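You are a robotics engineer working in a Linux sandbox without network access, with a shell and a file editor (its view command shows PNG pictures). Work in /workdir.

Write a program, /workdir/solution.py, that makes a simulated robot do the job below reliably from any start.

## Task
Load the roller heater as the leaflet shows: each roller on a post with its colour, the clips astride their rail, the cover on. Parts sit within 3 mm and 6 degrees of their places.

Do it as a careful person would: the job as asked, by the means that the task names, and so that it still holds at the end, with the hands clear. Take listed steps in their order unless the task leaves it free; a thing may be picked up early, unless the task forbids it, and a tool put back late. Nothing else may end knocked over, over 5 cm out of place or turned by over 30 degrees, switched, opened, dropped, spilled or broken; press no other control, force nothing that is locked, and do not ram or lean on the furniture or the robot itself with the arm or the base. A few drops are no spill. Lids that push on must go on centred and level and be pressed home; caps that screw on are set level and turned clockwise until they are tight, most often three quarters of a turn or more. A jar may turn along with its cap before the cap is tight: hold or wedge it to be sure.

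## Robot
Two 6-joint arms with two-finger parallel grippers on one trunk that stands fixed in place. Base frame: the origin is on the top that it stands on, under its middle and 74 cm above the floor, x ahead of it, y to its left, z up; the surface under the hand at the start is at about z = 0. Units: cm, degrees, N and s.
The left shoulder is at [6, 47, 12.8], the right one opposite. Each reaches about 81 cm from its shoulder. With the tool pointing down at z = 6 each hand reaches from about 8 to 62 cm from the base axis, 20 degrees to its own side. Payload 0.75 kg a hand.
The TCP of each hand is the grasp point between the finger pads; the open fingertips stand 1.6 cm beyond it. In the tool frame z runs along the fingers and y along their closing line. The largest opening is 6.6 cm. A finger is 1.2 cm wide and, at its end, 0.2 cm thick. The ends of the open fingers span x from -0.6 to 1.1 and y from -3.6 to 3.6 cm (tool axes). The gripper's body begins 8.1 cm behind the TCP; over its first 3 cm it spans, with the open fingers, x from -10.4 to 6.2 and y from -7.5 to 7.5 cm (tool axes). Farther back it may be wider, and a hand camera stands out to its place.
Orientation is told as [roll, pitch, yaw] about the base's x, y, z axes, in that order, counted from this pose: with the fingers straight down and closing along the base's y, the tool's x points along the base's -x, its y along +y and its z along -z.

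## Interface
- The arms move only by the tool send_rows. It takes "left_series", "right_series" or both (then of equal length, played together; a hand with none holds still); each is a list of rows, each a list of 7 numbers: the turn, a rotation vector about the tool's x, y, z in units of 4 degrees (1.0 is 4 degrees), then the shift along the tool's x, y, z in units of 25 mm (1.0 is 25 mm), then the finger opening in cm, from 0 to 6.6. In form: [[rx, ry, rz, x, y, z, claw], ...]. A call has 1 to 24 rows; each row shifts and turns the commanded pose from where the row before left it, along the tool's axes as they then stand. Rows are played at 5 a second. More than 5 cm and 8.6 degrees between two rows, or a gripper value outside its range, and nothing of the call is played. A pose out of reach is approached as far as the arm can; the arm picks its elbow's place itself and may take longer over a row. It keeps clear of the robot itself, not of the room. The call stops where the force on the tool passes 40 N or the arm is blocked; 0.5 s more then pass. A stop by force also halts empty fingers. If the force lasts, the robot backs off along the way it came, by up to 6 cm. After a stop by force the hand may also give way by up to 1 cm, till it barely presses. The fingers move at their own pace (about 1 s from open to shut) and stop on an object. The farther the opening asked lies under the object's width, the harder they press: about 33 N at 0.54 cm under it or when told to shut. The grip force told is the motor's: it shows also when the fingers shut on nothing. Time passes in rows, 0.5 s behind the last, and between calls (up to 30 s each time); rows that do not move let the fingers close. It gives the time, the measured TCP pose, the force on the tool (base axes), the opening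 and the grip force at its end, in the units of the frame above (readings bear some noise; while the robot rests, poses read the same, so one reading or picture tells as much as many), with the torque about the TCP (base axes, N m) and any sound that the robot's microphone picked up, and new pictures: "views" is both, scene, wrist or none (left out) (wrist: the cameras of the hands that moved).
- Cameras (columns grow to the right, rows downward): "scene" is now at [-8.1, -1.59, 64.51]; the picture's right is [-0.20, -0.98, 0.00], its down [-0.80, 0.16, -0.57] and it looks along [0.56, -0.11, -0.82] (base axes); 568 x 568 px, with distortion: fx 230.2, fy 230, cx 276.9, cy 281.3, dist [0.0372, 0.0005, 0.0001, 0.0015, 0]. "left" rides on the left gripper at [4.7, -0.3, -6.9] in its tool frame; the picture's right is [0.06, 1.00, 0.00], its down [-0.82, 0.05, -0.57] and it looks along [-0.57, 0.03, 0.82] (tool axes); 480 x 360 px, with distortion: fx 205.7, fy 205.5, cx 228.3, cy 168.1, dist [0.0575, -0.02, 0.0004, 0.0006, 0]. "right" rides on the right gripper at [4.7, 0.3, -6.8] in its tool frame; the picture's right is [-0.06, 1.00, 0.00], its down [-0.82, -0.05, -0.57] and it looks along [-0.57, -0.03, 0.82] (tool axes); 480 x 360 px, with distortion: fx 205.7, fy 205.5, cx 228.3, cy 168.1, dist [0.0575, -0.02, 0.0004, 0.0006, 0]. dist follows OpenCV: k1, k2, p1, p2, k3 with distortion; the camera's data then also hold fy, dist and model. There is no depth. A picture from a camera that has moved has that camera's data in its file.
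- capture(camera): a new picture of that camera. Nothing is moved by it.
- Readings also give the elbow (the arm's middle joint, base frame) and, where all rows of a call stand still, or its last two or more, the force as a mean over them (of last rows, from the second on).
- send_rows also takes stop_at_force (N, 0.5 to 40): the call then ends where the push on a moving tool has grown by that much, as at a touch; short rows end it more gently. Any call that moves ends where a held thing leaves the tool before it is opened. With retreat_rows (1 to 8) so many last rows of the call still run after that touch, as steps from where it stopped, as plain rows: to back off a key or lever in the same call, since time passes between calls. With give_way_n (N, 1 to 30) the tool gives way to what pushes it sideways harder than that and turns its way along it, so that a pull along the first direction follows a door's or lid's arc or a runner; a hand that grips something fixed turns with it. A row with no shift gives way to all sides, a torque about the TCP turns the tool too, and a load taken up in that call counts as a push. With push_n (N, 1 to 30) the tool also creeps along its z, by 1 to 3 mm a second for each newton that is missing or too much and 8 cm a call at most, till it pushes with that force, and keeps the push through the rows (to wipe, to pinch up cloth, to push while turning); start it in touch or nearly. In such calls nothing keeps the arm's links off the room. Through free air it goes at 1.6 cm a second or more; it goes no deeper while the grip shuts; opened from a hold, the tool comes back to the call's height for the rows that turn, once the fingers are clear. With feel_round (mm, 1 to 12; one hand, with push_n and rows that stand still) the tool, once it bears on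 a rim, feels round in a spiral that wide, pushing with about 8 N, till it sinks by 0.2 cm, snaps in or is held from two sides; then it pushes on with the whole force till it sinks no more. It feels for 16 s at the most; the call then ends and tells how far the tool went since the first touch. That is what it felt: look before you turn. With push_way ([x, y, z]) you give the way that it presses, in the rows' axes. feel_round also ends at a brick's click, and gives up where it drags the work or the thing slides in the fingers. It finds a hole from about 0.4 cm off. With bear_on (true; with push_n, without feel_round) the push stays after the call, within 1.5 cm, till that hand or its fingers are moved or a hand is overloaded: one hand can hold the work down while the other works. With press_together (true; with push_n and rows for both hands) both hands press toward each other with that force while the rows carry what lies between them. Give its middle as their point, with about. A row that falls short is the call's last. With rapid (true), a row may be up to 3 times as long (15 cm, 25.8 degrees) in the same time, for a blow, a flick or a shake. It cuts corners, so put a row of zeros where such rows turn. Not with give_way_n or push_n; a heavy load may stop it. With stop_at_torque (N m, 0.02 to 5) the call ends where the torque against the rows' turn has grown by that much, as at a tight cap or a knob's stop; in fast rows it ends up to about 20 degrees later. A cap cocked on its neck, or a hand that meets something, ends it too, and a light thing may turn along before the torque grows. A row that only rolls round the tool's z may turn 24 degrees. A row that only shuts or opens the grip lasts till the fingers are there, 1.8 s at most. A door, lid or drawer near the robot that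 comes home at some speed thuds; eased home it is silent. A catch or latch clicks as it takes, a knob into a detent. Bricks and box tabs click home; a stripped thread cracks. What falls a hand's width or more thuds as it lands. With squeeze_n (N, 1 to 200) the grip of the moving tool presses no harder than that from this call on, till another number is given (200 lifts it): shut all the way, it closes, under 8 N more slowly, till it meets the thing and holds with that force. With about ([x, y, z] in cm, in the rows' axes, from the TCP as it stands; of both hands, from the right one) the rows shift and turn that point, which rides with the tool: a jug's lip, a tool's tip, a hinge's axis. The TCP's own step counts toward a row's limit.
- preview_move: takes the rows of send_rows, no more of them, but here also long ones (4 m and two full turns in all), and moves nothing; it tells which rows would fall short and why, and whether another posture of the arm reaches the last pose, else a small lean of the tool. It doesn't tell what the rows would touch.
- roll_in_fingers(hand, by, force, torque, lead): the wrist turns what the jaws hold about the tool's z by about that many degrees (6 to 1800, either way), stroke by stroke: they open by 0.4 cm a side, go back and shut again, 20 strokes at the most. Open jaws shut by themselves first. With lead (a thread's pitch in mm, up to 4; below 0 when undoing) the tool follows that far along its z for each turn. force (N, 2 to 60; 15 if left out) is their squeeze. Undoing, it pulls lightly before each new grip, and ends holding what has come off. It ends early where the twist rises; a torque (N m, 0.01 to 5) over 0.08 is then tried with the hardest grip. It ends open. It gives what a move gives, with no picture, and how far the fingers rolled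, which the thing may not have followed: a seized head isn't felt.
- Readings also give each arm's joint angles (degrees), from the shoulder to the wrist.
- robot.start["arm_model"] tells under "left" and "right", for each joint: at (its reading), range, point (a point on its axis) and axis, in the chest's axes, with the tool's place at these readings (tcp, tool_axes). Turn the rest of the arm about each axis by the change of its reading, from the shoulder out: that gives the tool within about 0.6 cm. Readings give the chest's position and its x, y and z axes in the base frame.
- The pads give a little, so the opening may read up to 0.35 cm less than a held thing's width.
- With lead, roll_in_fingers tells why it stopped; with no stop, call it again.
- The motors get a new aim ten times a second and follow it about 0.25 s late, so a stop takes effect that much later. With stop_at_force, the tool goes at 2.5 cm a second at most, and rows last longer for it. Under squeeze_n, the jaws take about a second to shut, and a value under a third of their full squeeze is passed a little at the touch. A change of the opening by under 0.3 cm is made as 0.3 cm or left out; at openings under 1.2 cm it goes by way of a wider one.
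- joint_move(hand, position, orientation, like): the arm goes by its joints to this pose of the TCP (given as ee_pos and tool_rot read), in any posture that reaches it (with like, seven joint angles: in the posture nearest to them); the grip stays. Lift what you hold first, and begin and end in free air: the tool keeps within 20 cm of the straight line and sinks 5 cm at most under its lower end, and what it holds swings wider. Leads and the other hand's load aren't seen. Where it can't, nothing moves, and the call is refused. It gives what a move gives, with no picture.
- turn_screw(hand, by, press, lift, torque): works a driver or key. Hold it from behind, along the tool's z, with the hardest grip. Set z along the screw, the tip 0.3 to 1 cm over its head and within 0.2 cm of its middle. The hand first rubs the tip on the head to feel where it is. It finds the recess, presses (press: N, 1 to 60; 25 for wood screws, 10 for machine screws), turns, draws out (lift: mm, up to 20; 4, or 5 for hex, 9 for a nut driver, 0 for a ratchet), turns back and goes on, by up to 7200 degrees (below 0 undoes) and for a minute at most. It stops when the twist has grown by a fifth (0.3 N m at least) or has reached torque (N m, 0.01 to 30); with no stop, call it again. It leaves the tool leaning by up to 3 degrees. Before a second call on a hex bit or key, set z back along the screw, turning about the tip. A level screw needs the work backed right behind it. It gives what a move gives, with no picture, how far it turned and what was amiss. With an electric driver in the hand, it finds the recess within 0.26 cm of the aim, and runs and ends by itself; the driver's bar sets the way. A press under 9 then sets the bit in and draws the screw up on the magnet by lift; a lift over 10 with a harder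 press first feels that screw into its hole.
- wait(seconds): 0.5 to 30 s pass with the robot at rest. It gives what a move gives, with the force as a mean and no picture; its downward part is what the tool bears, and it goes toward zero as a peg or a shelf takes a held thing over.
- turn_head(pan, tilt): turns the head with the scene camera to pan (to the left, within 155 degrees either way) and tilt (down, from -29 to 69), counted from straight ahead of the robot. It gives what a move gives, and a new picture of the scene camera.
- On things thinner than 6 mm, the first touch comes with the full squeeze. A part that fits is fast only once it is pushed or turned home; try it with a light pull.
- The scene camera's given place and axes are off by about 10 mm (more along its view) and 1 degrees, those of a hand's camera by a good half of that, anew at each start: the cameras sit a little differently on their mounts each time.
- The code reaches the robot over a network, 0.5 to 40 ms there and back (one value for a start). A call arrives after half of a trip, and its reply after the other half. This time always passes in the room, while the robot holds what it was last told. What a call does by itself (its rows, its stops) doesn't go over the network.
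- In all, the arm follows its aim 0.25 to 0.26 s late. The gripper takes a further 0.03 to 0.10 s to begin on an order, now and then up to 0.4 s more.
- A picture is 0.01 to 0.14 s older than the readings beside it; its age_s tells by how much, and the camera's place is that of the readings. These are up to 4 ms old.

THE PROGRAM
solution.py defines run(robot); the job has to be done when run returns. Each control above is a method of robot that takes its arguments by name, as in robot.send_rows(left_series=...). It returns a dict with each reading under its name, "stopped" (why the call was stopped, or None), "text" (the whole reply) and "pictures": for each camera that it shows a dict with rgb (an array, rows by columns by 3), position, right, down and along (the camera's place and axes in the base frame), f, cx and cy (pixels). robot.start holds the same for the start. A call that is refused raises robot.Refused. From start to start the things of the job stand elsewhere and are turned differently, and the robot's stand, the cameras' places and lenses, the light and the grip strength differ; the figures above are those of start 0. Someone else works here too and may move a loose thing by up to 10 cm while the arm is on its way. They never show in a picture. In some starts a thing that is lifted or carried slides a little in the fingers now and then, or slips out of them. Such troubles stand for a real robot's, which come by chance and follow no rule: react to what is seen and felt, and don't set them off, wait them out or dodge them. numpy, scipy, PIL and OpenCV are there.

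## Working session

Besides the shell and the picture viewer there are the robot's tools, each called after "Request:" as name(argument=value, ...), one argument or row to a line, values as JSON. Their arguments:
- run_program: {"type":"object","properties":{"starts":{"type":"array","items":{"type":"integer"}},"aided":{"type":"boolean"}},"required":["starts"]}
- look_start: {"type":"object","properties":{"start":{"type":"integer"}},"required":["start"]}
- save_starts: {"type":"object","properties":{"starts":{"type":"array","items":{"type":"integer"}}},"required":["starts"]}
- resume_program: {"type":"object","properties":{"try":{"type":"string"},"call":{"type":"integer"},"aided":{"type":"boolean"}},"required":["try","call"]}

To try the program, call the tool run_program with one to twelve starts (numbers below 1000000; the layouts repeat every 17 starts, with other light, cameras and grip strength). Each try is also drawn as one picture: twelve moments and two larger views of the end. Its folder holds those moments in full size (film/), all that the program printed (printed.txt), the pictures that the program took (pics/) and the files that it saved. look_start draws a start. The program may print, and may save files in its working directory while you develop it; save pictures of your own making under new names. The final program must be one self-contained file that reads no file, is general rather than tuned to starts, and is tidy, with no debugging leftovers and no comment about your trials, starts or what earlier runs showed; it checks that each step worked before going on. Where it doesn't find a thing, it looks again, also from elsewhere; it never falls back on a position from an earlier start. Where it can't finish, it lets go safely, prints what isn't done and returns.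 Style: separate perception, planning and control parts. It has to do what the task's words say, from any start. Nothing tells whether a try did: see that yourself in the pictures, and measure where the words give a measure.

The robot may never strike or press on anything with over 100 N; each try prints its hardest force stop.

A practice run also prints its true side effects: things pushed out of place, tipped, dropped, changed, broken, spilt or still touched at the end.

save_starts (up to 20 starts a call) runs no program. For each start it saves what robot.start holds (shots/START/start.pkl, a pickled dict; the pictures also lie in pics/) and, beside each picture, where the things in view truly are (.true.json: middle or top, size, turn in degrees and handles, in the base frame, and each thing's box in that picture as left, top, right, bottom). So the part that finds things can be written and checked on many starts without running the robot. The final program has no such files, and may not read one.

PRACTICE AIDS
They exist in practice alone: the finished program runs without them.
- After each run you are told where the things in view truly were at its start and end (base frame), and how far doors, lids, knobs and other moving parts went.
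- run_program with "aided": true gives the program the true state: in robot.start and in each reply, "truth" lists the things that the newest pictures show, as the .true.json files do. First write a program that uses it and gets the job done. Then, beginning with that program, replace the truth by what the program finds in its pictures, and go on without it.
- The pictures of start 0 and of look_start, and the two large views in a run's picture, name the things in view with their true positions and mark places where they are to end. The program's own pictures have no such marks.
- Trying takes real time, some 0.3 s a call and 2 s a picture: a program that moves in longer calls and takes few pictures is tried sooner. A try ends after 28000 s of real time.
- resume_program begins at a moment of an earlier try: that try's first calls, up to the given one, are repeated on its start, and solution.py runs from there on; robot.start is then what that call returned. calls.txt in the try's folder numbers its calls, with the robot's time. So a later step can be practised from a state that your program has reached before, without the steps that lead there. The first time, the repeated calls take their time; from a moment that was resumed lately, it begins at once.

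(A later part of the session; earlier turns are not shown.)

```bash
cd /workdir && cat src/90_job.py
```

```text
FINGERTIP = np.array([0.3, 0.0, 1.75])
DECK_POINTS = np.array(list(itertools.product(np.arange(-13, 13.1, 0.5), np.arange(-7, 7.1, 0.5), [DECK_TOP])))


class Scout:
    """Moves the cameras about to find the heater and the parts, one hand over the table at a time."""

    def __init__(self, robot, table):
        self.robot, self.table, self.out = robot, table, set(HANDS)
        self.arms = {hand: Arm(robot, hand) for hand in HANDS}
        self.models = {hand: arm.model for hand, arm in self.arms.items()}
        self.calibrated, self.heater_lost = False, False

    def park(self, hand):
        arm = self.arms[hand]
        arm.rise(CARRY, FINGERTIP)
        arm.travel(tool_pose((24, 45 * SIDE[hand], 26)))
        self.out.discard(hand)

    def park_both(self):
        for hand in sorted(self.out):
            self.park(hand)

    def take_turn(self, hand):
        for other in self.out - {hand}:
            self.park(other)
        self.out.add(hand)
        return self.arms[hand]

    def look(self, arm):
        view = arm.look()
        if self.calibrated:
            self.table.bare |= looks_like_wood(view, CELLS)
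        return view

    def look_from(self, hand, tool):
        arm = self.take_turn(hand)
        arm.opening = FULLY_OPEN
        arm.travel(tool)
        return self.look(arm)

    # ---- The heater ----

    def locate_heater(self):
        """Find the heater with the head's camera, the hands out of the way."""
        self.park_both()
        for pan, tilt in ((0, 58), (-20, 52), (20, 52), (0, 45)):
            picture = self.robot.turn_head(pan=pan, tilt=tilt)["pictures"]["scene"]
            fit = find_heater(View(picture, read_camera_pose(picture), SCENE_DOUBT), self.table.loaded)
            if fit:
                self.table.heater = on_table(fit.pose)
                return
        raise Setback("the heater is not to be seen")

    def regain_heater(self):
        """Find the heater with the head's camera, then closely with that of an empty hand."""
        self.locate_heater()
        table = self.table
        for hand in (hand for hand in HANDS if not table.hold or hand != table.hold.hand):
            for tool in heater_vantages(self.models[hand], table.heater, 3):
                fit = find_heater(self.look_from(hand, tool), table.loaded, table.heater, 5, 15)
                if fit:
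                    table.heater, self.heater_lost = on_table(fit.pose), False
                    return
        raise Setback("the hands' cameras did not find the heater")

    def calibrate(self):
        """Learn where the cameras sit and how far the joints' readings are off, from views of the heater."""
        table, sightings = self.table, []
        self.locate_heater()
        for hand, arm in self.arms.items():
            arm.model.reset()
            arm.goal = arm.tool
            if not arm.model.fit_mount(self.robot.start["pictures"][hand], self.robot.start[hand + "_gripper_width"]):
                arm.model.fit_mount(arm.picture(), arm.width)
        for hand in HANDS:
            for tool in heater_vantages(self.models[hand], table.heater, 6):
                fit = find_heater(self.look_from(hand, tool), table.loaded, table.heater, 7, 15)
                if fit:
                    sightings.append((hand, self.arms[hand].q, fit))
        if min(sum(hand == sighting[0] for sighting in sightings) for hand in HANDS) < 4:
            raise Setback("the hands' cameras did not find the heater")
        table.heater, misses = calibrate(self.models, sightings, table.heater)
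        for arm in self.arms.values():
            arm.goal, arm.model.doubt = arm.tool, CAMERA_DOUBT
        if misses.max() > 5:
            raise Setback("the views of the heater disagree")
        self.calibrated = True

    def sight_heater(self, view, loaded):
        """Make sure that the heater still is where it was. Returns its pose as this view has it."""
        table, was = self.table, self.table.heater
        fit = fit_heater(view, loaded, was) or find_heater(view, loaded, was, 12, 35)
        if not fit:
            self.heater_lost = True
            raise Setback("the heater is not where it was")
        table.heater = on_table(fit.pose)
        if apart(table.heater, was) > 1.5:
            raise Setback("the heater has moved")
        return fit.pose

    # ---- The parts ----

    def note_standing(self, view):
        table = self.table
        for kind in table.missing():
            for place, doubt in find_standing(view.without(kind.stuff, table.things()), kind):
                if not table.on_heater(place[:3, 3]):
                    table.note(Part(kind, place, doubt))

    def examine(self, kind, point):
        """Look from several sides for a part that lies any way up near a point. Returns the views."""
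        views = [self.look_from(hand, tool) for hand, tool in stations_round(self.models, point)]
        things = self.table.things(self.table.loose)
        place = find_fallen([view.without(kind.stuff, things) for view in views], kind, point, things)
        if place is not None:
            self.table.note(Part(kind, place))
        for view in views:
            self.note_standing(view)
        return views

    def best_lead(self, views, examined):
        """The (kind, point) at which most views show a missing part's colour that nothing known explains."""
        table, leads = self.table, []
        for kind, view in itertools.product(table.missing(), views):
            view = view.without(kind.stuff, table.things(table.loose))
            leads += [(kind, point) for floor in (FOOT, AMONG_POSTS) for point in find_stains(view, kind, floor)
                      if table.on_heater(point) == (floor == AMONG_POSTS)
                      and all(np.linalg.norm(point - other) > 2.5 for other in examined)]
        return max(leads, key=lambda lead: sum(np.linalg.norm(lead[1] - point) < 3 for _, point in leads), default=None)

    def survey(self):
        """Look over the table, first where a part was lost, until every part that is still needed is known."""
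        table, examined = self.table, []
        lost, table.lost = table.lost, None
        views = self.examine(*lost) if lost else []
        for stations in ([], *survey_rounds(self.models)):
            for hand, tool in stations:
                if table.missing():
                    views.append(self.look_from(hand, tool))
                    self.note_standing(views[-1])
            for _ in range(3):
                lead = self.best_lead(views[-8:], examined)
                if lead:
                    examined.append(lead[1])
                    self.examine(*lead)

    def sight_part(self, arm, part, radius, swing):
        """Look at a loose part again and make sure that it still is where it was."""
        view, was = self.look(arm), part.place
        fit = find_part(view, part.kind, was, radius, swing, self.table.things())
        if not fit:
            self.table.lose(part.kind, was)
            self.note_standing(view)
            raise Setback(f"a {part.kind.name} is not where it was")
        part.seen_at(right_way_up([view], part.kind, fit.pose, 0.6))
        if apart(part.place, was) > 1.0 or part.place[:3, 2] @ was[:3, 2] < 0.9:
            raise Setback(f"a {part.kind.name} has moved")

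    def sight_hold(self, arm, hold):
        """Look at the part in the hand. Returns the view with that part masked, or None if it isn't recognised."""
        view, was, kind = self.look(arm), hold.grasp, hold.kind
        if arm.width < 0.4:
            raise Setback(f"the {kind.name} has slipped out of the hand")
        fit = find_held(view, kind, arm.tool, was, self.table.things())
        if not fit or abs(arm.width - was.width) > 0.4:
            hold.held_by(was._replace(makeshift=True))
            return None
        hold.held_by(was._replace(tool=inverse(fit.pose) @ arm.tool))
        if differ(hold.grasp.tool, was.tool, 0.8, 8):
            raise Setback(f"the {kind.name} has shifted in the hand")
        view.mask(apply(fit.pose, kind.shape.points[kind.shape.stuff != CLEAR]), convex=True)
        return view

    def sight_seated(self, arm, move):
        """How the part sits in the frame of its seat, or None if it isn't to be seen there."""
        table, kind, view = self.table, move.part.kind, self.look(arm)
        fit = kind is not COVER and fit_heater(view, table.loaded | {move.slot}, table.heater)
        heater = fit.pose if fit else table.heater
        fit = find_seated(view, kind, heater @ move.place, [(heater_shape(table.loaded), heater)])
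        if not fit and kind is not COVER:
            self.sight_heater(view, table.loaded)
        return inverse(heater @ move.place) @ fit.pose if fit else None


class Job:
    """Moves the parts one by one, and takes stock after every step.

    unchecked   the move whose part may be on its seat but has not been seen there yet
    felt        how high over its seat that part was felt to stop
    attempt     the tool pose that the present step is meant to reach
    faults      what is amiss with parts that could not be set right, by slot
    """

    def __init__(self, robot):
        self.robot, self.table = robot, Table()
        self.scout = Scout(robot, self.table)
        self.planner = Planner(self.scout.models, self.table)
        self.unchecked, self.felt, self.attempt = None, np.inf, None
        self.repairs, self.faults = Counter(), {}

    # ---- Picking ----

    def grip(self, arm, kind, grasp, place):
        """Come down on a part and close the fingers on it."""
        if arm.lower(place @ grasp.tool, grasp.pinch, way_up=way_up(place @ grasp.tool)) > 0.6:
            raise Setback(f"the fingers did not get down to the {kind.name}")
        arm.set_fingers(0.0)
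        if abs(arm.width - grasp.width) > 0.4:
            raise Setback(f"the fingers missed the {kind.name}")
        self.table.hold, self.table.lost = Hold(kind, arm.hand, grasp, place), None

    def lift(self, arm, hold):
        place = arm.tool @ hold.place
        arm.rise(aloft(hold.kind, place)[2, 3], hold.foot)

    def pick(self, arm, move):
        part, grasp, kind = move.part, move.grasp, move.part.kind
        tool = self.attempt = part.place @ move.pick_turn @ grasp.tool
        over = kind.span(part.place)[1] + 1.0 - apply(tool, FINGERTIP)[2]
        rise = max(CARRY + 1 - apply(tool, FINGERTIP)[2], over + 2)
        arm.opening = grasp.width + PICK_MARGIN
        if tilt_of(tool) > 150:
            arm.travel(shifted(tool, tool[:3, 2] * rise / tool[2, 2]), grasp.pinch)
            self.scout.sight_part(arm, part, 2.0, 12)
        hover = shifted(part.place @ move.pick_turn @ grasp.tool, over * way_up(tool))
        arm.travel(shifted(hover, (rise - over) * Z), grasp.pinch)
        arm.lower(hover, grasp.pinch, within=0.4)
        self.scout.sight_part(arm, part, 1.2, 0)
        self.table.lose(kind, part.place)
        self.grip(arm, kind, grasp, part.place @ move.pick_turn)
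        self.lift(arm, self.table.hold)

    # ---- Placing ----

    def let_go(self, arm, margin):
        self.table.hold = None
        arm.set_fingers(arm.width + margin)
        arm.rise(max(CARRY + 1, apply(arm.tool, FINGERTIP)[2] + 4.5), FINGERTIP)

    def put_down(self, arm, hold, place):
        """Put the held part down on the table."""
        self.attempt = place @ hold.grasp.tool
        arm.travel(aloft(hold.kind, place) @ hold.grasp.tool, hold.foot)
        self.scout.sight_hold(arm, hold)
        arm.lower(shifted(place, 0.6 * Z) @ hold.grasp.tool, hold.foot)
        arm.press(shifted(place, -0.6 * Z) @ hold.grasp.tool, hold.foot, 3)
        arm.relax()
        self.table.note(Part(hold.kind, arm.tool @ hold.place))
        self.let_go(arm, PICK_MARGIN)

    def aim(self, arm, hold, place):
        """Look at the held part and at the heater. Returns the tool's pose with the part in that place."""
        view = self.scout.sight_hold(arm, hold)
        if not view:
            raise Setback(f"the {hold.kind.name} is not in the hand as it should be")
        if hold.kind is COVER:
            view.unveil(apply(self.table.heater, DECK_POINTS))
        return self.scout.sight_heater(view, self.table.loaded) @ place @ hold.grasp.tool

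    def enter(self, arm, hold, place):
        """Bring the held part from above onto its post, rail or deck. Returns the tool's pose with the part home."""
        kind = hold.kind
        for _ in range(4):
            arm.lower(shifted(self.aim(arm, hold, place), (kind.entry + 1.1) * Z), hold.foot, within=0.4)
            home = self.aim(arm, hold, place)
            if np.linalg.norm(arm.miss(home, hold.foot)[:2]) < 0.3:
                for height in (0.6, 0.25):
                    arm.lower(shifted(home, (kind.entry + height) * Z), hold.foot, within=0.25)
                if arm.press(shifted(home, max(kind.entry - 0.9, 0.1) * Z), hold.foot, kind.resistance) < 0.35:
                    return home
                arm.relax()
            arm.rise(place[2, 3] + kind.entry + 3, hold.foot)
        raise Setback(f"the {kind.name} does not go into its place")

    def press_home(self, arm, home, extra):
        """Press the held part down until it takes that much more force than it took to slide, and let go."""
        foot = self.table.hold.foot
        arm.press(shifted(home, 0.35 * Z), foot, FIRM)
        self.felt = arm.press(shifted(home, -0.8 * Z), foot, min(max(arm.loads) + extra, FIRM)) - 0.8
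        arm.relax()
        self.let_go(arm, RELEASE_MARGIN)

    def seat(self, arm, hold, move):
        seat = self.table.heater @ move.place
        self.attempt = seat @ hold.grasp.tool
        arm.travel(aloft(hold.kind, seat) @ hold.grasp.tool, hold.foot)
        self.unchecked, self.felt = move, np.inf
        self.press_home(arm, self.enter(arm, hold, move.place), 6)

    def check_seated(self, move):
        """See that the part that was put in last sits home, and set it right if it doesn't."""
        arm, table, kind = self.scout.take_turn(move.hand), self.table, move.part.kind
        seat = table.heater @ move.place
        if apart(arm.tool, seat @ move.grasp.tool) > 2 or arm.opening < move.grasp.width:
            arm.opening = move.grasp.width + RELEASE_MARGIN
            arm.travel(shifted(seat @ move.grasp.tool, 6.5 * Z), move.grasp.pinch)
        sits = self.scout.sight_seated(arm, move)
        if sits is None:
            self.unchecked = None
            table.lose(kind, seat)
            raise Setback(f"the {kind.name} is not on its seat")
        self.faults.pop(move.slot, None)
        high, lean = (0.7, 1.6 * kind.lean) if self.felt < 0.2 else (0.25, kind.lean)
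        if sits[2, 3] > high or tilt_of(sits) > lean:
            self.faults[move.slot] = f"is {sits[2, 3]:.1f} cm high and tilted by {tilt_of(sits):.0f} degrees"
            self.repairs[move.slot] += 1
        if move.slot not in self.faults or self.repairs[move.slot] > 2:
            table.loaded, self.unchecked = table.loaded | {move.slot}, None
        elif kind is COVER:
            table.loose, self.unchecked = [Part(kind, seat @ sits)], None
        else:
            self.grip(arm, kind, move.grasp, shifted(seat, sits[2, 3] * Z))
            self.press_home(arm, seat @ move.grasp.tool, 12)

    # ---- The whole job ----

    def engaged(self, arm, hold):
        """Whether the held part is on its post or rail already."""
        if not self.unchecked:
            return False
        x, y, z = apply(inverse(self.table.heater @ self.unchecked.place) @ arm.tool, hold.foot)
        return np.hypot(x, y) < 1.0 and z < hold.kind.entry - 0.55

    def recover(self):
        """Find out whether a hand still holds its part, and bring the hands up to where they can move freely."""
        for hand in sorted(self.scout.out):
            arm, hold = self.scout.arms[hand], self.table.hold
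            if hold and hold.hand == hand:
                arm.set_fingers(0.0)
                if arm.width < 0.4:
                    self.table.lose(hold.kind, arm.tool @ hold.place, 15)
                elif not self.engaged(arm, hold):
                    self.unchecked = None
                    self.lift(arm, hold)
                    continue
            if arm.opening == 0:
                self.let_go(arm, RELEASE_MARGIN)
            arm.rise(CARRY + 1, FINGERTIP)

    def move_a_part(self):
        """Pick up the next part, or place the one that is held."""
        table, move = self.table, self.planner.next_move()
        if not move and not table.hold:
            table.loose = []
            raise Setback("no hand can bring the next part to its place")
        arm = self.scout.take_turn(move.hand if move else table.hold.hand)
        if not table.hold:
            self.pick(arm, move)
        elif move and move.slot is not None:
            self.seat(arm, table.hold, move)
        else:
            self.put_down(arm, table.hold, move.place if move else table.hold.origin)

    def advance(self):
        """Take the next step."""
        table, scout = self.table, self.scout
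        if not scout.calibrated:
            scout.calibrate()
        elif scout.heater_lost:
            scout.regain_heater()
        elif self.unchecked:
            self.check_seated(self.unchecked)
        elif not table.hold and table.missing() and (table.lost or not table.candidates()):
            scout.survey()
            if not table.candidates():
                raise Setback("not found: " + ", ".join(kind.name for kind in table.missing()))
        else:
            self.move_a_part()

    def work(self):
        """Take steps until the heater is loaded or the steps lead nowhere."""
        setbacks, steps, shaken = Counter(), 0, False
        while self.table.open_slots() and steps < 50 and max(setbacks.values(), default=0) < 5:
            done, steps, self.attempt = len(self.table.loaded), steps + 1, None
            try:
                if shaken:
                    self.recover()
                    shaken = False
                self.advance()
            except (Setback, self.robot.Refused) as setback:
                print(setback)
                setbacks[str(setback)] += 1
                self.table.mishaps += [] if self.attempt is None else [self.attempt]
                shaken = True
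            if len(self.table.loaded) > done:
                setbacks, steps = Counter(), 0

    def wind_up(self):
        """Put down what is still held, take the hands clear, and tell what isn't done."""
        for _ in range(4):
            try:
                self.recover()
                hold = self.table.hold
                if hold:
                    self.put_down(self.scout.take_turn(hold.hand), hold, hold.origin)
                self.scout.park_both()
                break
            except (Setback, self.robot.Refused) as setback:
                print(setback)
        for kind, count in self.table.needed().items():
            print(f"not done: {count} x {kind.name} not in place")
        for slot, fault in self.faults.items():
            print(f"not done: a {SLOTS[slot][0].name} {fault}")


def run(robot):
    job = Job(robot)
    try:
        job.work()
    finally:
        job.wind_up()
```

```bash
cd /workdir && cat src/40_view.py src/45_search.py src/55_calib.py
```

```text
# =============================================================================
# Perception
# =============================================================================

# Hue range and the saturation over which a colour fades in.
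HUES = {PURPLE: (258, 314, 0.15, 0.4), PINK: (318, 368, 0.1, 0.3), GREEN: (135, 205, 0.15, 0.4),
        YELLOW: (28, 64, 0.42, 0.9), MAROON: (294, 366, 0.12, 0.35)}
TINTS = {PURPLE: (0.25, -0.8, 0.55), PINK: (0.65, -0.75, 0.1), GREEN: (-0.8, 0.45, 0.35)}  # away from grey


def ramp(value, low, high):
    return np.clip((value - low) / (high - low), 0, 1)


def likeness(rgb, stuff):
    """How much each pixel of a two-dimensional array looks like that stuff."""
    if stuff == CLEAR:
        return (rgb[..., 2] - rgb[..., 1]) / 25
    if stuff not in HUES:
        return np.log(rgb.mean(-1) + 10) * (-2 if stuff == DARK else 2)
    hue, saturation, value = np.moveaxis(cv2.cvtColor(rgb, cv2.COLOR_RGB2HSV), -1, 0)
    first, last, pale, full = HUES[stuff]
    inside = (last - first) / 2 - np.abs(wrap(hue - (first + last) / 2))
    colourful = ramp(saturation * value, 4, 12) * ramp(saturation, 0.08, 0.2)
    if stuff == YELLOW:  # wood is as yellow only where it is paler
        saturation = saturation + 0.016 * (hue - 32)
    like = ramp(inside, -3, 5) * ramp(saturation, pale, full) * colourful
    return like - np.log(rgb[..., 1] / 150 + 0.1) if stuff == MAROON else like


class View:
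    """An undistorted picture, the camera's pose, and how far that pose may be off."""

    def __init__(self, picture, camera, doubt):
        height, width = picture["rgb"].shape[:2]
        self.focal = np.array([picture["f"], picture.get("fy", picture["f"])], float)
        self.centre = np.array([picture["cx"], picture["cy"]], float)
        K = np.array([[self.focal[0], 0, self.centre[0]], [0, self.focal[1], self.centre[1]], [0, 0, 1]])
        u, v = cv2.initUndistortRectifyMap(K, np.array(picture.get("dist", [0.0] * 5), float), None, K,
                                           (width, height), cv2.CV_32FC1)
        self.rgb = cv2.remap(picture["rgb"].astype(np.float32), u, v, cv2.INTER_CUBIC,
                             borderMode=cv2.BORDER_REPLICATE).clip(0, 255)
        self.blind = ((u < 1) | (v < 1) | (u > width - 2) | (v > height - 2)).astype(np.float32)
        self.camera, self.doubt, self.maps = camera, doubt, {}

    @property
    def eye(self):
        return self.camera[:3, 3]

    def project(self, points):
        seen = apply(inverse(self.camera), points)
        return seen[..., :2] / np.maximum(seen[..., 2:], 0.05) * self.focal + self.centre

    def unproject(self, pixels, height):
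        """Where the rays through these pixels meet a level plane."""
        flat = (np.asarray(pixels, float) - self.centre) / self.focal
        rays = np.concatenate([flat, np.ones_like(flat[..., :1])], -1) @ self.camera[:3, :3].T
        return self.eye + rays * (height - self.eye[2]) / np.minimum(rays[..., 2:], -1e-3)

    def sample(self, image, pixels, outside=0.0):
        pixels = np.clip(pixels, -1e4, 1e4).astype(np.float32)
        return cv2.remap(image, pixels[..., 0], pixels[..., 1], cv2.INTER_LINEAR,
                         borderMode=cv2.BORDER_CONSTANT, borderValue=outside)

    def hidden(self, pixels):
        return self.sample(self.blind, pixels, outside=1.0) > 0.01

    def map_of(self, stuff):
        if stuff not in self.maps:
            self.maps[stuff] = likeness(cv2.GaussianBlur(self.rgb, (0, 0), 0.7), stuff)
        return self.maps[stuff]

    def mask(self, outline, margin=3, convex=False):
        """Leave out what lies within this outline of points, or within their hull."""
        pixels = np.clip(self.project(outline), -3000, 3000).round().astype(np.int32)
        pixels = cv2.convexHull(pixels) if convex else pixels
        cv2.fillPoly(self.blind, [pixels], 1.0)
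        cv2.polylines(self.blind, [pixels], True, 1.0, 2 * margin)

    def without(self, stuff, things):
        """A copy that leaves out where these things, given as (shape, pose), look like that stuff."""
        alike = [other for other in HUES if HUES[other][0] < HUES[stuff][1] and HUES[stuff][0] < HUES[other][1]]
        height, width = self.blind.shape
        through = self.unproject(np.stack(np.meshgrid(np.arange(1, width, 3), np.arange(1, height, 3)), -1), 0.0)
        shows = np.zeros(through.shape[:2], np.float32)
        for shape, place in things:
            seen = shape.cast(apply(inverse(place), self.eye), apply(inverse(place), through.reshape(-1, 3)))[1]
            shows[np.isin(seen, alike).reshape(shows.shape)] = 1
        view = copy.copy(self)
        view.blind = np.maximum(self.blind, cv2.resize(cv2.dilate(shows, np.ones((3, 3))), (width, height)))
        return view

    def unveil(self, points):
        """Stretch the contrast so that these points, seen through the milky cover, span dark to white."""
        pixels = self.project(points)[None]
        colours = self.sample(self.rgb, pixels)[~self.hidden(pixels)]
        if len(colours) > 20:
            dark, white = np.percentile(colours, (5, 92), axis=0).astype(np.float32)
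            self.rgb, self.maps = (55 + 160 * (self.rgb - dark) / np.maximum(white - dark, 30)).clip(0, 255), {}


class Fit:
    """A shape matched to the edges in a view, from a guessed pose and that guess's covariance."""

    PIXEL_NOISE = 0.8

    def __init__(self, view, shape, guess, doubt, reaches=(10, 6, 4, 2.5), others=()):
        self.view, self.shape, self.pose, self.others = view, shape, guess, others
        carry = adjoint(inverse(guess) @ view.camera)
        prior = np.linalg.inv(doubt + carry @ view.doubt @ carry.T)
        for reach in reaches:
            self.find_edges(reach)
            for _ in range(4):
                miss, slope = self.misses()
                weight = 1 / (1 + (4 * miss / reach) ** 2) / self.PIXEL_NOISE ** 2
                self.information = slope.T @ (slope * weight[:, None])
                pull = slope.T @ (weight * miss) + prior @ to_twist(inverse(guess) @ self.pose)
                self.pose = self.pose @ from_twist(-np.linalg.solve(self.information + prior, pull))
        self.covariance = np.linalg.inv(self.information + prior)
        self.support = int((np.abs(self.misses()[0]) < 1.0).sum())
        self.share = self.support / max(self.expected, 1)

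    def good(self, support, share):
        return self.support >= support and self.share >= share

    def visible_edges(self):
        """The edge points that should show, with their pixels and their outward directions there."""
        view, shape = self.view, self.shape
        eye = apply(inverse(self.pose), view.eye)
        points, normals, shows = shape.outline(eye)
        pixels = view.project(apply(self.pose, points))
        index = np.flatnonzero(shows & ~view.hidden(pixels[None])[0])
        points, normals, pixels = points[index], normals[index], pixels[index]
        distance = np.linalg.norm(points - eye, axis=1)
        step = normals * (2.0 * distance / view.focal[0])[:, None]
        inner, outer = shape.cast(eye, points - step)[1], shape.cast(eye, points + step)[1]
        keep = ((inner == shape.stuff[index]) | shape.edges_only) & shape.allowed[index, outer]
        for other, place in self.others:
            into = inverse(place) @ self.pose
            for probe in (points - step, points + step):
                depth, stuff = other.cast(apply(into, eye), apply(into, probe))
                keep &= (depth > distance) & (stuff != shape.stuff[index])
        along = unit(view.project(apply(self.pose, points + 0.01 * shape.along[index])) - pixels)
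        out = along[:, ::-1] * [1, -1]
        out *= np.sign(((view.project(apply(self.pose, points + 0.01 * normals)) - pixels) * out).sum(1))[:, None]
        return index[keep], pixels[keep], out[keep]

    def find_edges(self, reach):
        """Search across each visible edge for the step where its stuff ends."""
        index, pixels, out = self.visible_edges()
        self.expected, self.index, self.found, self.out = len(index), index, pixels, out
        if not len(index):
            return
        steps = np.arange(-reach - 2.5, reach + 2.51, 0.5)
        lines = pixels[:, None] + steps[:, None] * out[:, None]
        along = (out[:, ::-1] * [1, -1])[:, None]
        profile = sum(self.view.sample(self.view.rgb, lines + k * along) for k in (-1, 0, 1)) / 3
        profile = cv2.GaussianBlur(profile, (9, 1), 1.4)
        cue = np.zeros(profile.shape[:2], np.float32)
        stuffs = self.shape.stuff[index]
        for stuff in np.unique(stuffs):
            cue[stuffs == stuff] = likeness(profile[stuffs == stuff], stuff)
        jump = np.linalg.norm(profile[:, 2:-4] - profile[:, 4:-2], axis=2)
        drop = ramp(cue[:, :-6] - cue[:, 6:], 0.03, 0.4)
        hidden = self.view.hidden(lines)
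        drop[hidden[:, :-6] | hidden[:, 6:]] = 0
        before, here, after = jump[:, :-2], jump[:, 1:-1], jump[:, 2:]
        steps = steps[4:-4]
        strength = np.where((here >= before) & (here >= after), here * drop[:, 1:-1], 0)
        best = np.arange(len(index)), (np.sqrt(strength) * np.exp(-0.5 * (steps / reach) ** 2)).argmax(1)
        offset = steps[best[1]] + 0.25 * (before - after)[best] / np.minimum((before - 2 * here + after)[best], -1e-6)
        keep = strength[best] > np.where(stuffs == CLEAR, 1.2, 2.5)
        self.index, self.found, self.out = index[keep], (pixels + offset[:, None] * out)[keep], out[keep]

    def misses(self):
        """By how many pixels each edge is missed, and how that changes with a twist of the shape."""
        T = inverse(self.view.camera) @ self.pose
        points = self.shape.outline(inverse(T)[:3, 3])[0][self.index]
        seen = apply(T, points)
        flat, scaled = seen[:, :2] / seen[:, 2:], self.out * self.view.focal
        miss = ((flat * self.view.focal + self.view.centre - self.found) * self.out).sum(1)
        pull = np.c_[scaled, -(scaled * flat).sum(1)] / seen[:, 2:] @ T[:3, :3]
        leeway = np.hypot(1, self.shape.slack[self.index] * self.view.focal[0] / seen[:, 2])
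        return miss / leeway, np.c_[np.cross(points, pull), pull] / leeway[:, None]


def grid(radius, step):
    """Level shifts within a disc."""
    ticks = np.arange(-(radius // step), radius // step + 1) * step
    x, y = np.meshgrid(ticks, ticks)
    inside = np.hypot(x, y) <= radius + 1e-6
    return np.c_[x[inside], y[inside], 0 * x[inside]]


def match(view, shape, T, shifts, stuffs):
    """How well the shape's patches of these stuffs agree with the view, at each shift from T."""
    eye = apply(inverse(T), view.eye)
    toward = unit(shape.middle - eye)
    across = unit(np.cross(toward, [0.6, 0.8, 0.01]))
    ticks = np.linspace(-shape.radius, shape.radius, 25)
    through = shape.middle + np.stack(np.meshgrid(ticks, ticks), -1).reshape(-1, 2) @ [across, np.cross(toward, across)]
    depth, seen = shape.cast(eye, through)
    points = np.where((seen != NOTHING)[:, None], eye + unit(through - eye) * depth[:, None], through)
    solid = ((seen != NOTHING) & (seen != CLEAR)).reshape(25, 25).astype(np.uint8)
    if not solid.any():
        return np.zeros(len(shifts))
    near = cv2.dilate(solid, np.ones((5, 5))).ravel() > 0
    points, seen = points[near], seen[near]
    pixels = view.project(apply(T, points) + shifts[:, None])
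    open_to_view = ~view.hidden(pixels)
    weight = open_to_view / np.maximum(open_to_view.sum(1, keepdims=True), 1)
    score = 0
    for stuff in stuffs:
        value, wanted = view.sample(view.map_of(stuff), pixels), (seen == stuff).astype(float)
        mean, share = (weight * value).sum(1), weight @ wanted
        variances = ((weight * value ** 2).sum(1) - mean ** 2 + 0.005) * (share - share ** 2 + 0.002)
        score = score + ((weight * value) @ wanted - mean * share) / np.sqrt(variances)
    return score / len(stuffs) * np.sqrt(ramp(open_to_view.mean(1), 0.0, 0.6))


def best_shifts(view, shape, starts, shifts, stuffs, count):
    """The best few (score, pose), trying each of the starting poses at each of the shifts."""
    best = []
    for T in starts:
        score = match(view, shape, T, shifts, stuffs)
        best.append((score.max(), shifted(T, shifts[score.argmax()])))
    return sorted(best, key=lambda entry: -entry[0])[:count]


def search(view, shape, starts, radius, step, stuffs, count=1):
    return best_shifts(view, shape, starts, grid(radius, step), stuffs, count)


def turned(T, angles):
    """The pose turned about the vertical through its origin, by each of the angles."""
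    return [pose(turn(2, angle) @ T[:3, :3], T[:3, 3]) for angle in angles]


# ---- Calibration ------------------------------------------------------------

OFFSET_DOUBT = np.array([1.2, 1.2, 1.2, 4.0, 4.0, 4.0])
SLACK_DOUBT = np.r_[np.radians([0.3] * 3), [0.1] * 3]
CAMERA_DOUBT = spread(0.25, 0.1)
UNCALIBRATED_DOUBT = spread(4.0, 1.2)
SCENE_DOUBT = spread(1.0, (0.7, 0.7, 1.2))


class HandModel:
    """Where a hand and its camera truly are, given the joints' readings."""

    def __init__(self, hand, mount):
        self.hand, self.mount = hand, mount
        self.reset()

    def reset(self):
        self.offsets, self.slack, self.doubt = np.zeros(6), np.eye(4), UNCALIBRATED_DOUBT

    def tool(self, q):
        return forward_kinematics(self.hand, q + self.offsets) @ self.slack

    def joints(self, tool):
        return inverse_kinematics(self.hand, tool @ inverse(self.slack)) - self.offsets

    def view(self, picture, q, opening):
        tool = self.tool(q)
        view = View(picture, tool @ self.mount, self.doubt)
        for side in (-1, 1):
            view.mask(apply(tool, finger_outline(side, opening)))
        return view

    def fit_mount(self, picture, opening):
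        """Find the camera's place on the hand from the fingers' outline. Tells whether it did."""
        view, shape = View(picture, self.mount, spread(0.4, (0.35, 0.35, 0.6))), finger_shape(opening)
        points, normals, _ = shape.outline(view.eye)
        shifts = np.array(list(itertools.product(np.arange(-1.7, 1.71, 0.13), repeat=3)))[:, None]
        dark = cv2.GaussianBlur(ramp(view.rgb.max(2), 100, 50), (0, 0), 1.5)
        inside, outside = (view.sample(dark, view.project(shifts + points[::2] + k * normals[::2]))
                           for k in (-0.1, 0.1))
        guess = pose(p=shifts[(inside - outside).mean(1).argmax(), 0])
        fit = Fit(view, shape, guess, spread(0.01, 0.05), (8, 5, 3, 2.5))
        if fit.good(70, 0.7):
            self.mount = inverse(fit.pose) @ self.mount
        return fit.good(70, 0.7)


def calibrate(models, sightings, heater):
    """Fit the joints' offsets to sightings (hand, readings, fit) of the heater.

    Returns the heater's pose and how badly each sighting disagrees, in standard deviations.
    """
    seen, scales = [], []
    for _, _, fit in sightings:
        seen.append(inverse(fit.view.camera) @ fit.pose)
        carry = adjoint(inverse(seen[-1]))
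        covariance = np.linalg.inv(fit.information + 1e-3 * np.eye(6)) + carry @ CAMERA_DOUBT @ carry.T
        scales.append(np.linalg.inv(np.linalg.cholesky(covariance)))

    def misses(x):
        for hand, values in zip(HANDS, x[3:].reshape(2, 12)):
            models[hand].offsets, models[hand].slack = values[:6] * OFFSET_DOUBT, from_twist(values[6:] * SLACK_DOUBT)
        place = upright(x[0], x[1], 0, x[2])
        rows = [scale @ to_twist(inverse(models[hand].tool(q) @ models[hand].mount @ T) @ place)
                for (hand, q, _), T, scale in zip(sightings, seen, scales)]
        return np.concatenate([*rows, x[3:]])

    x = least_squares(misses, np.r_[heater[:2, 3], yaw_of(heater), np.zeros(24)], max_nfev=12).x
    return upright(x[0], x[1], 0, x[2]), np.linalg.norm(misses(x)[:-24].reshape(-1, 6), axis=1)
```

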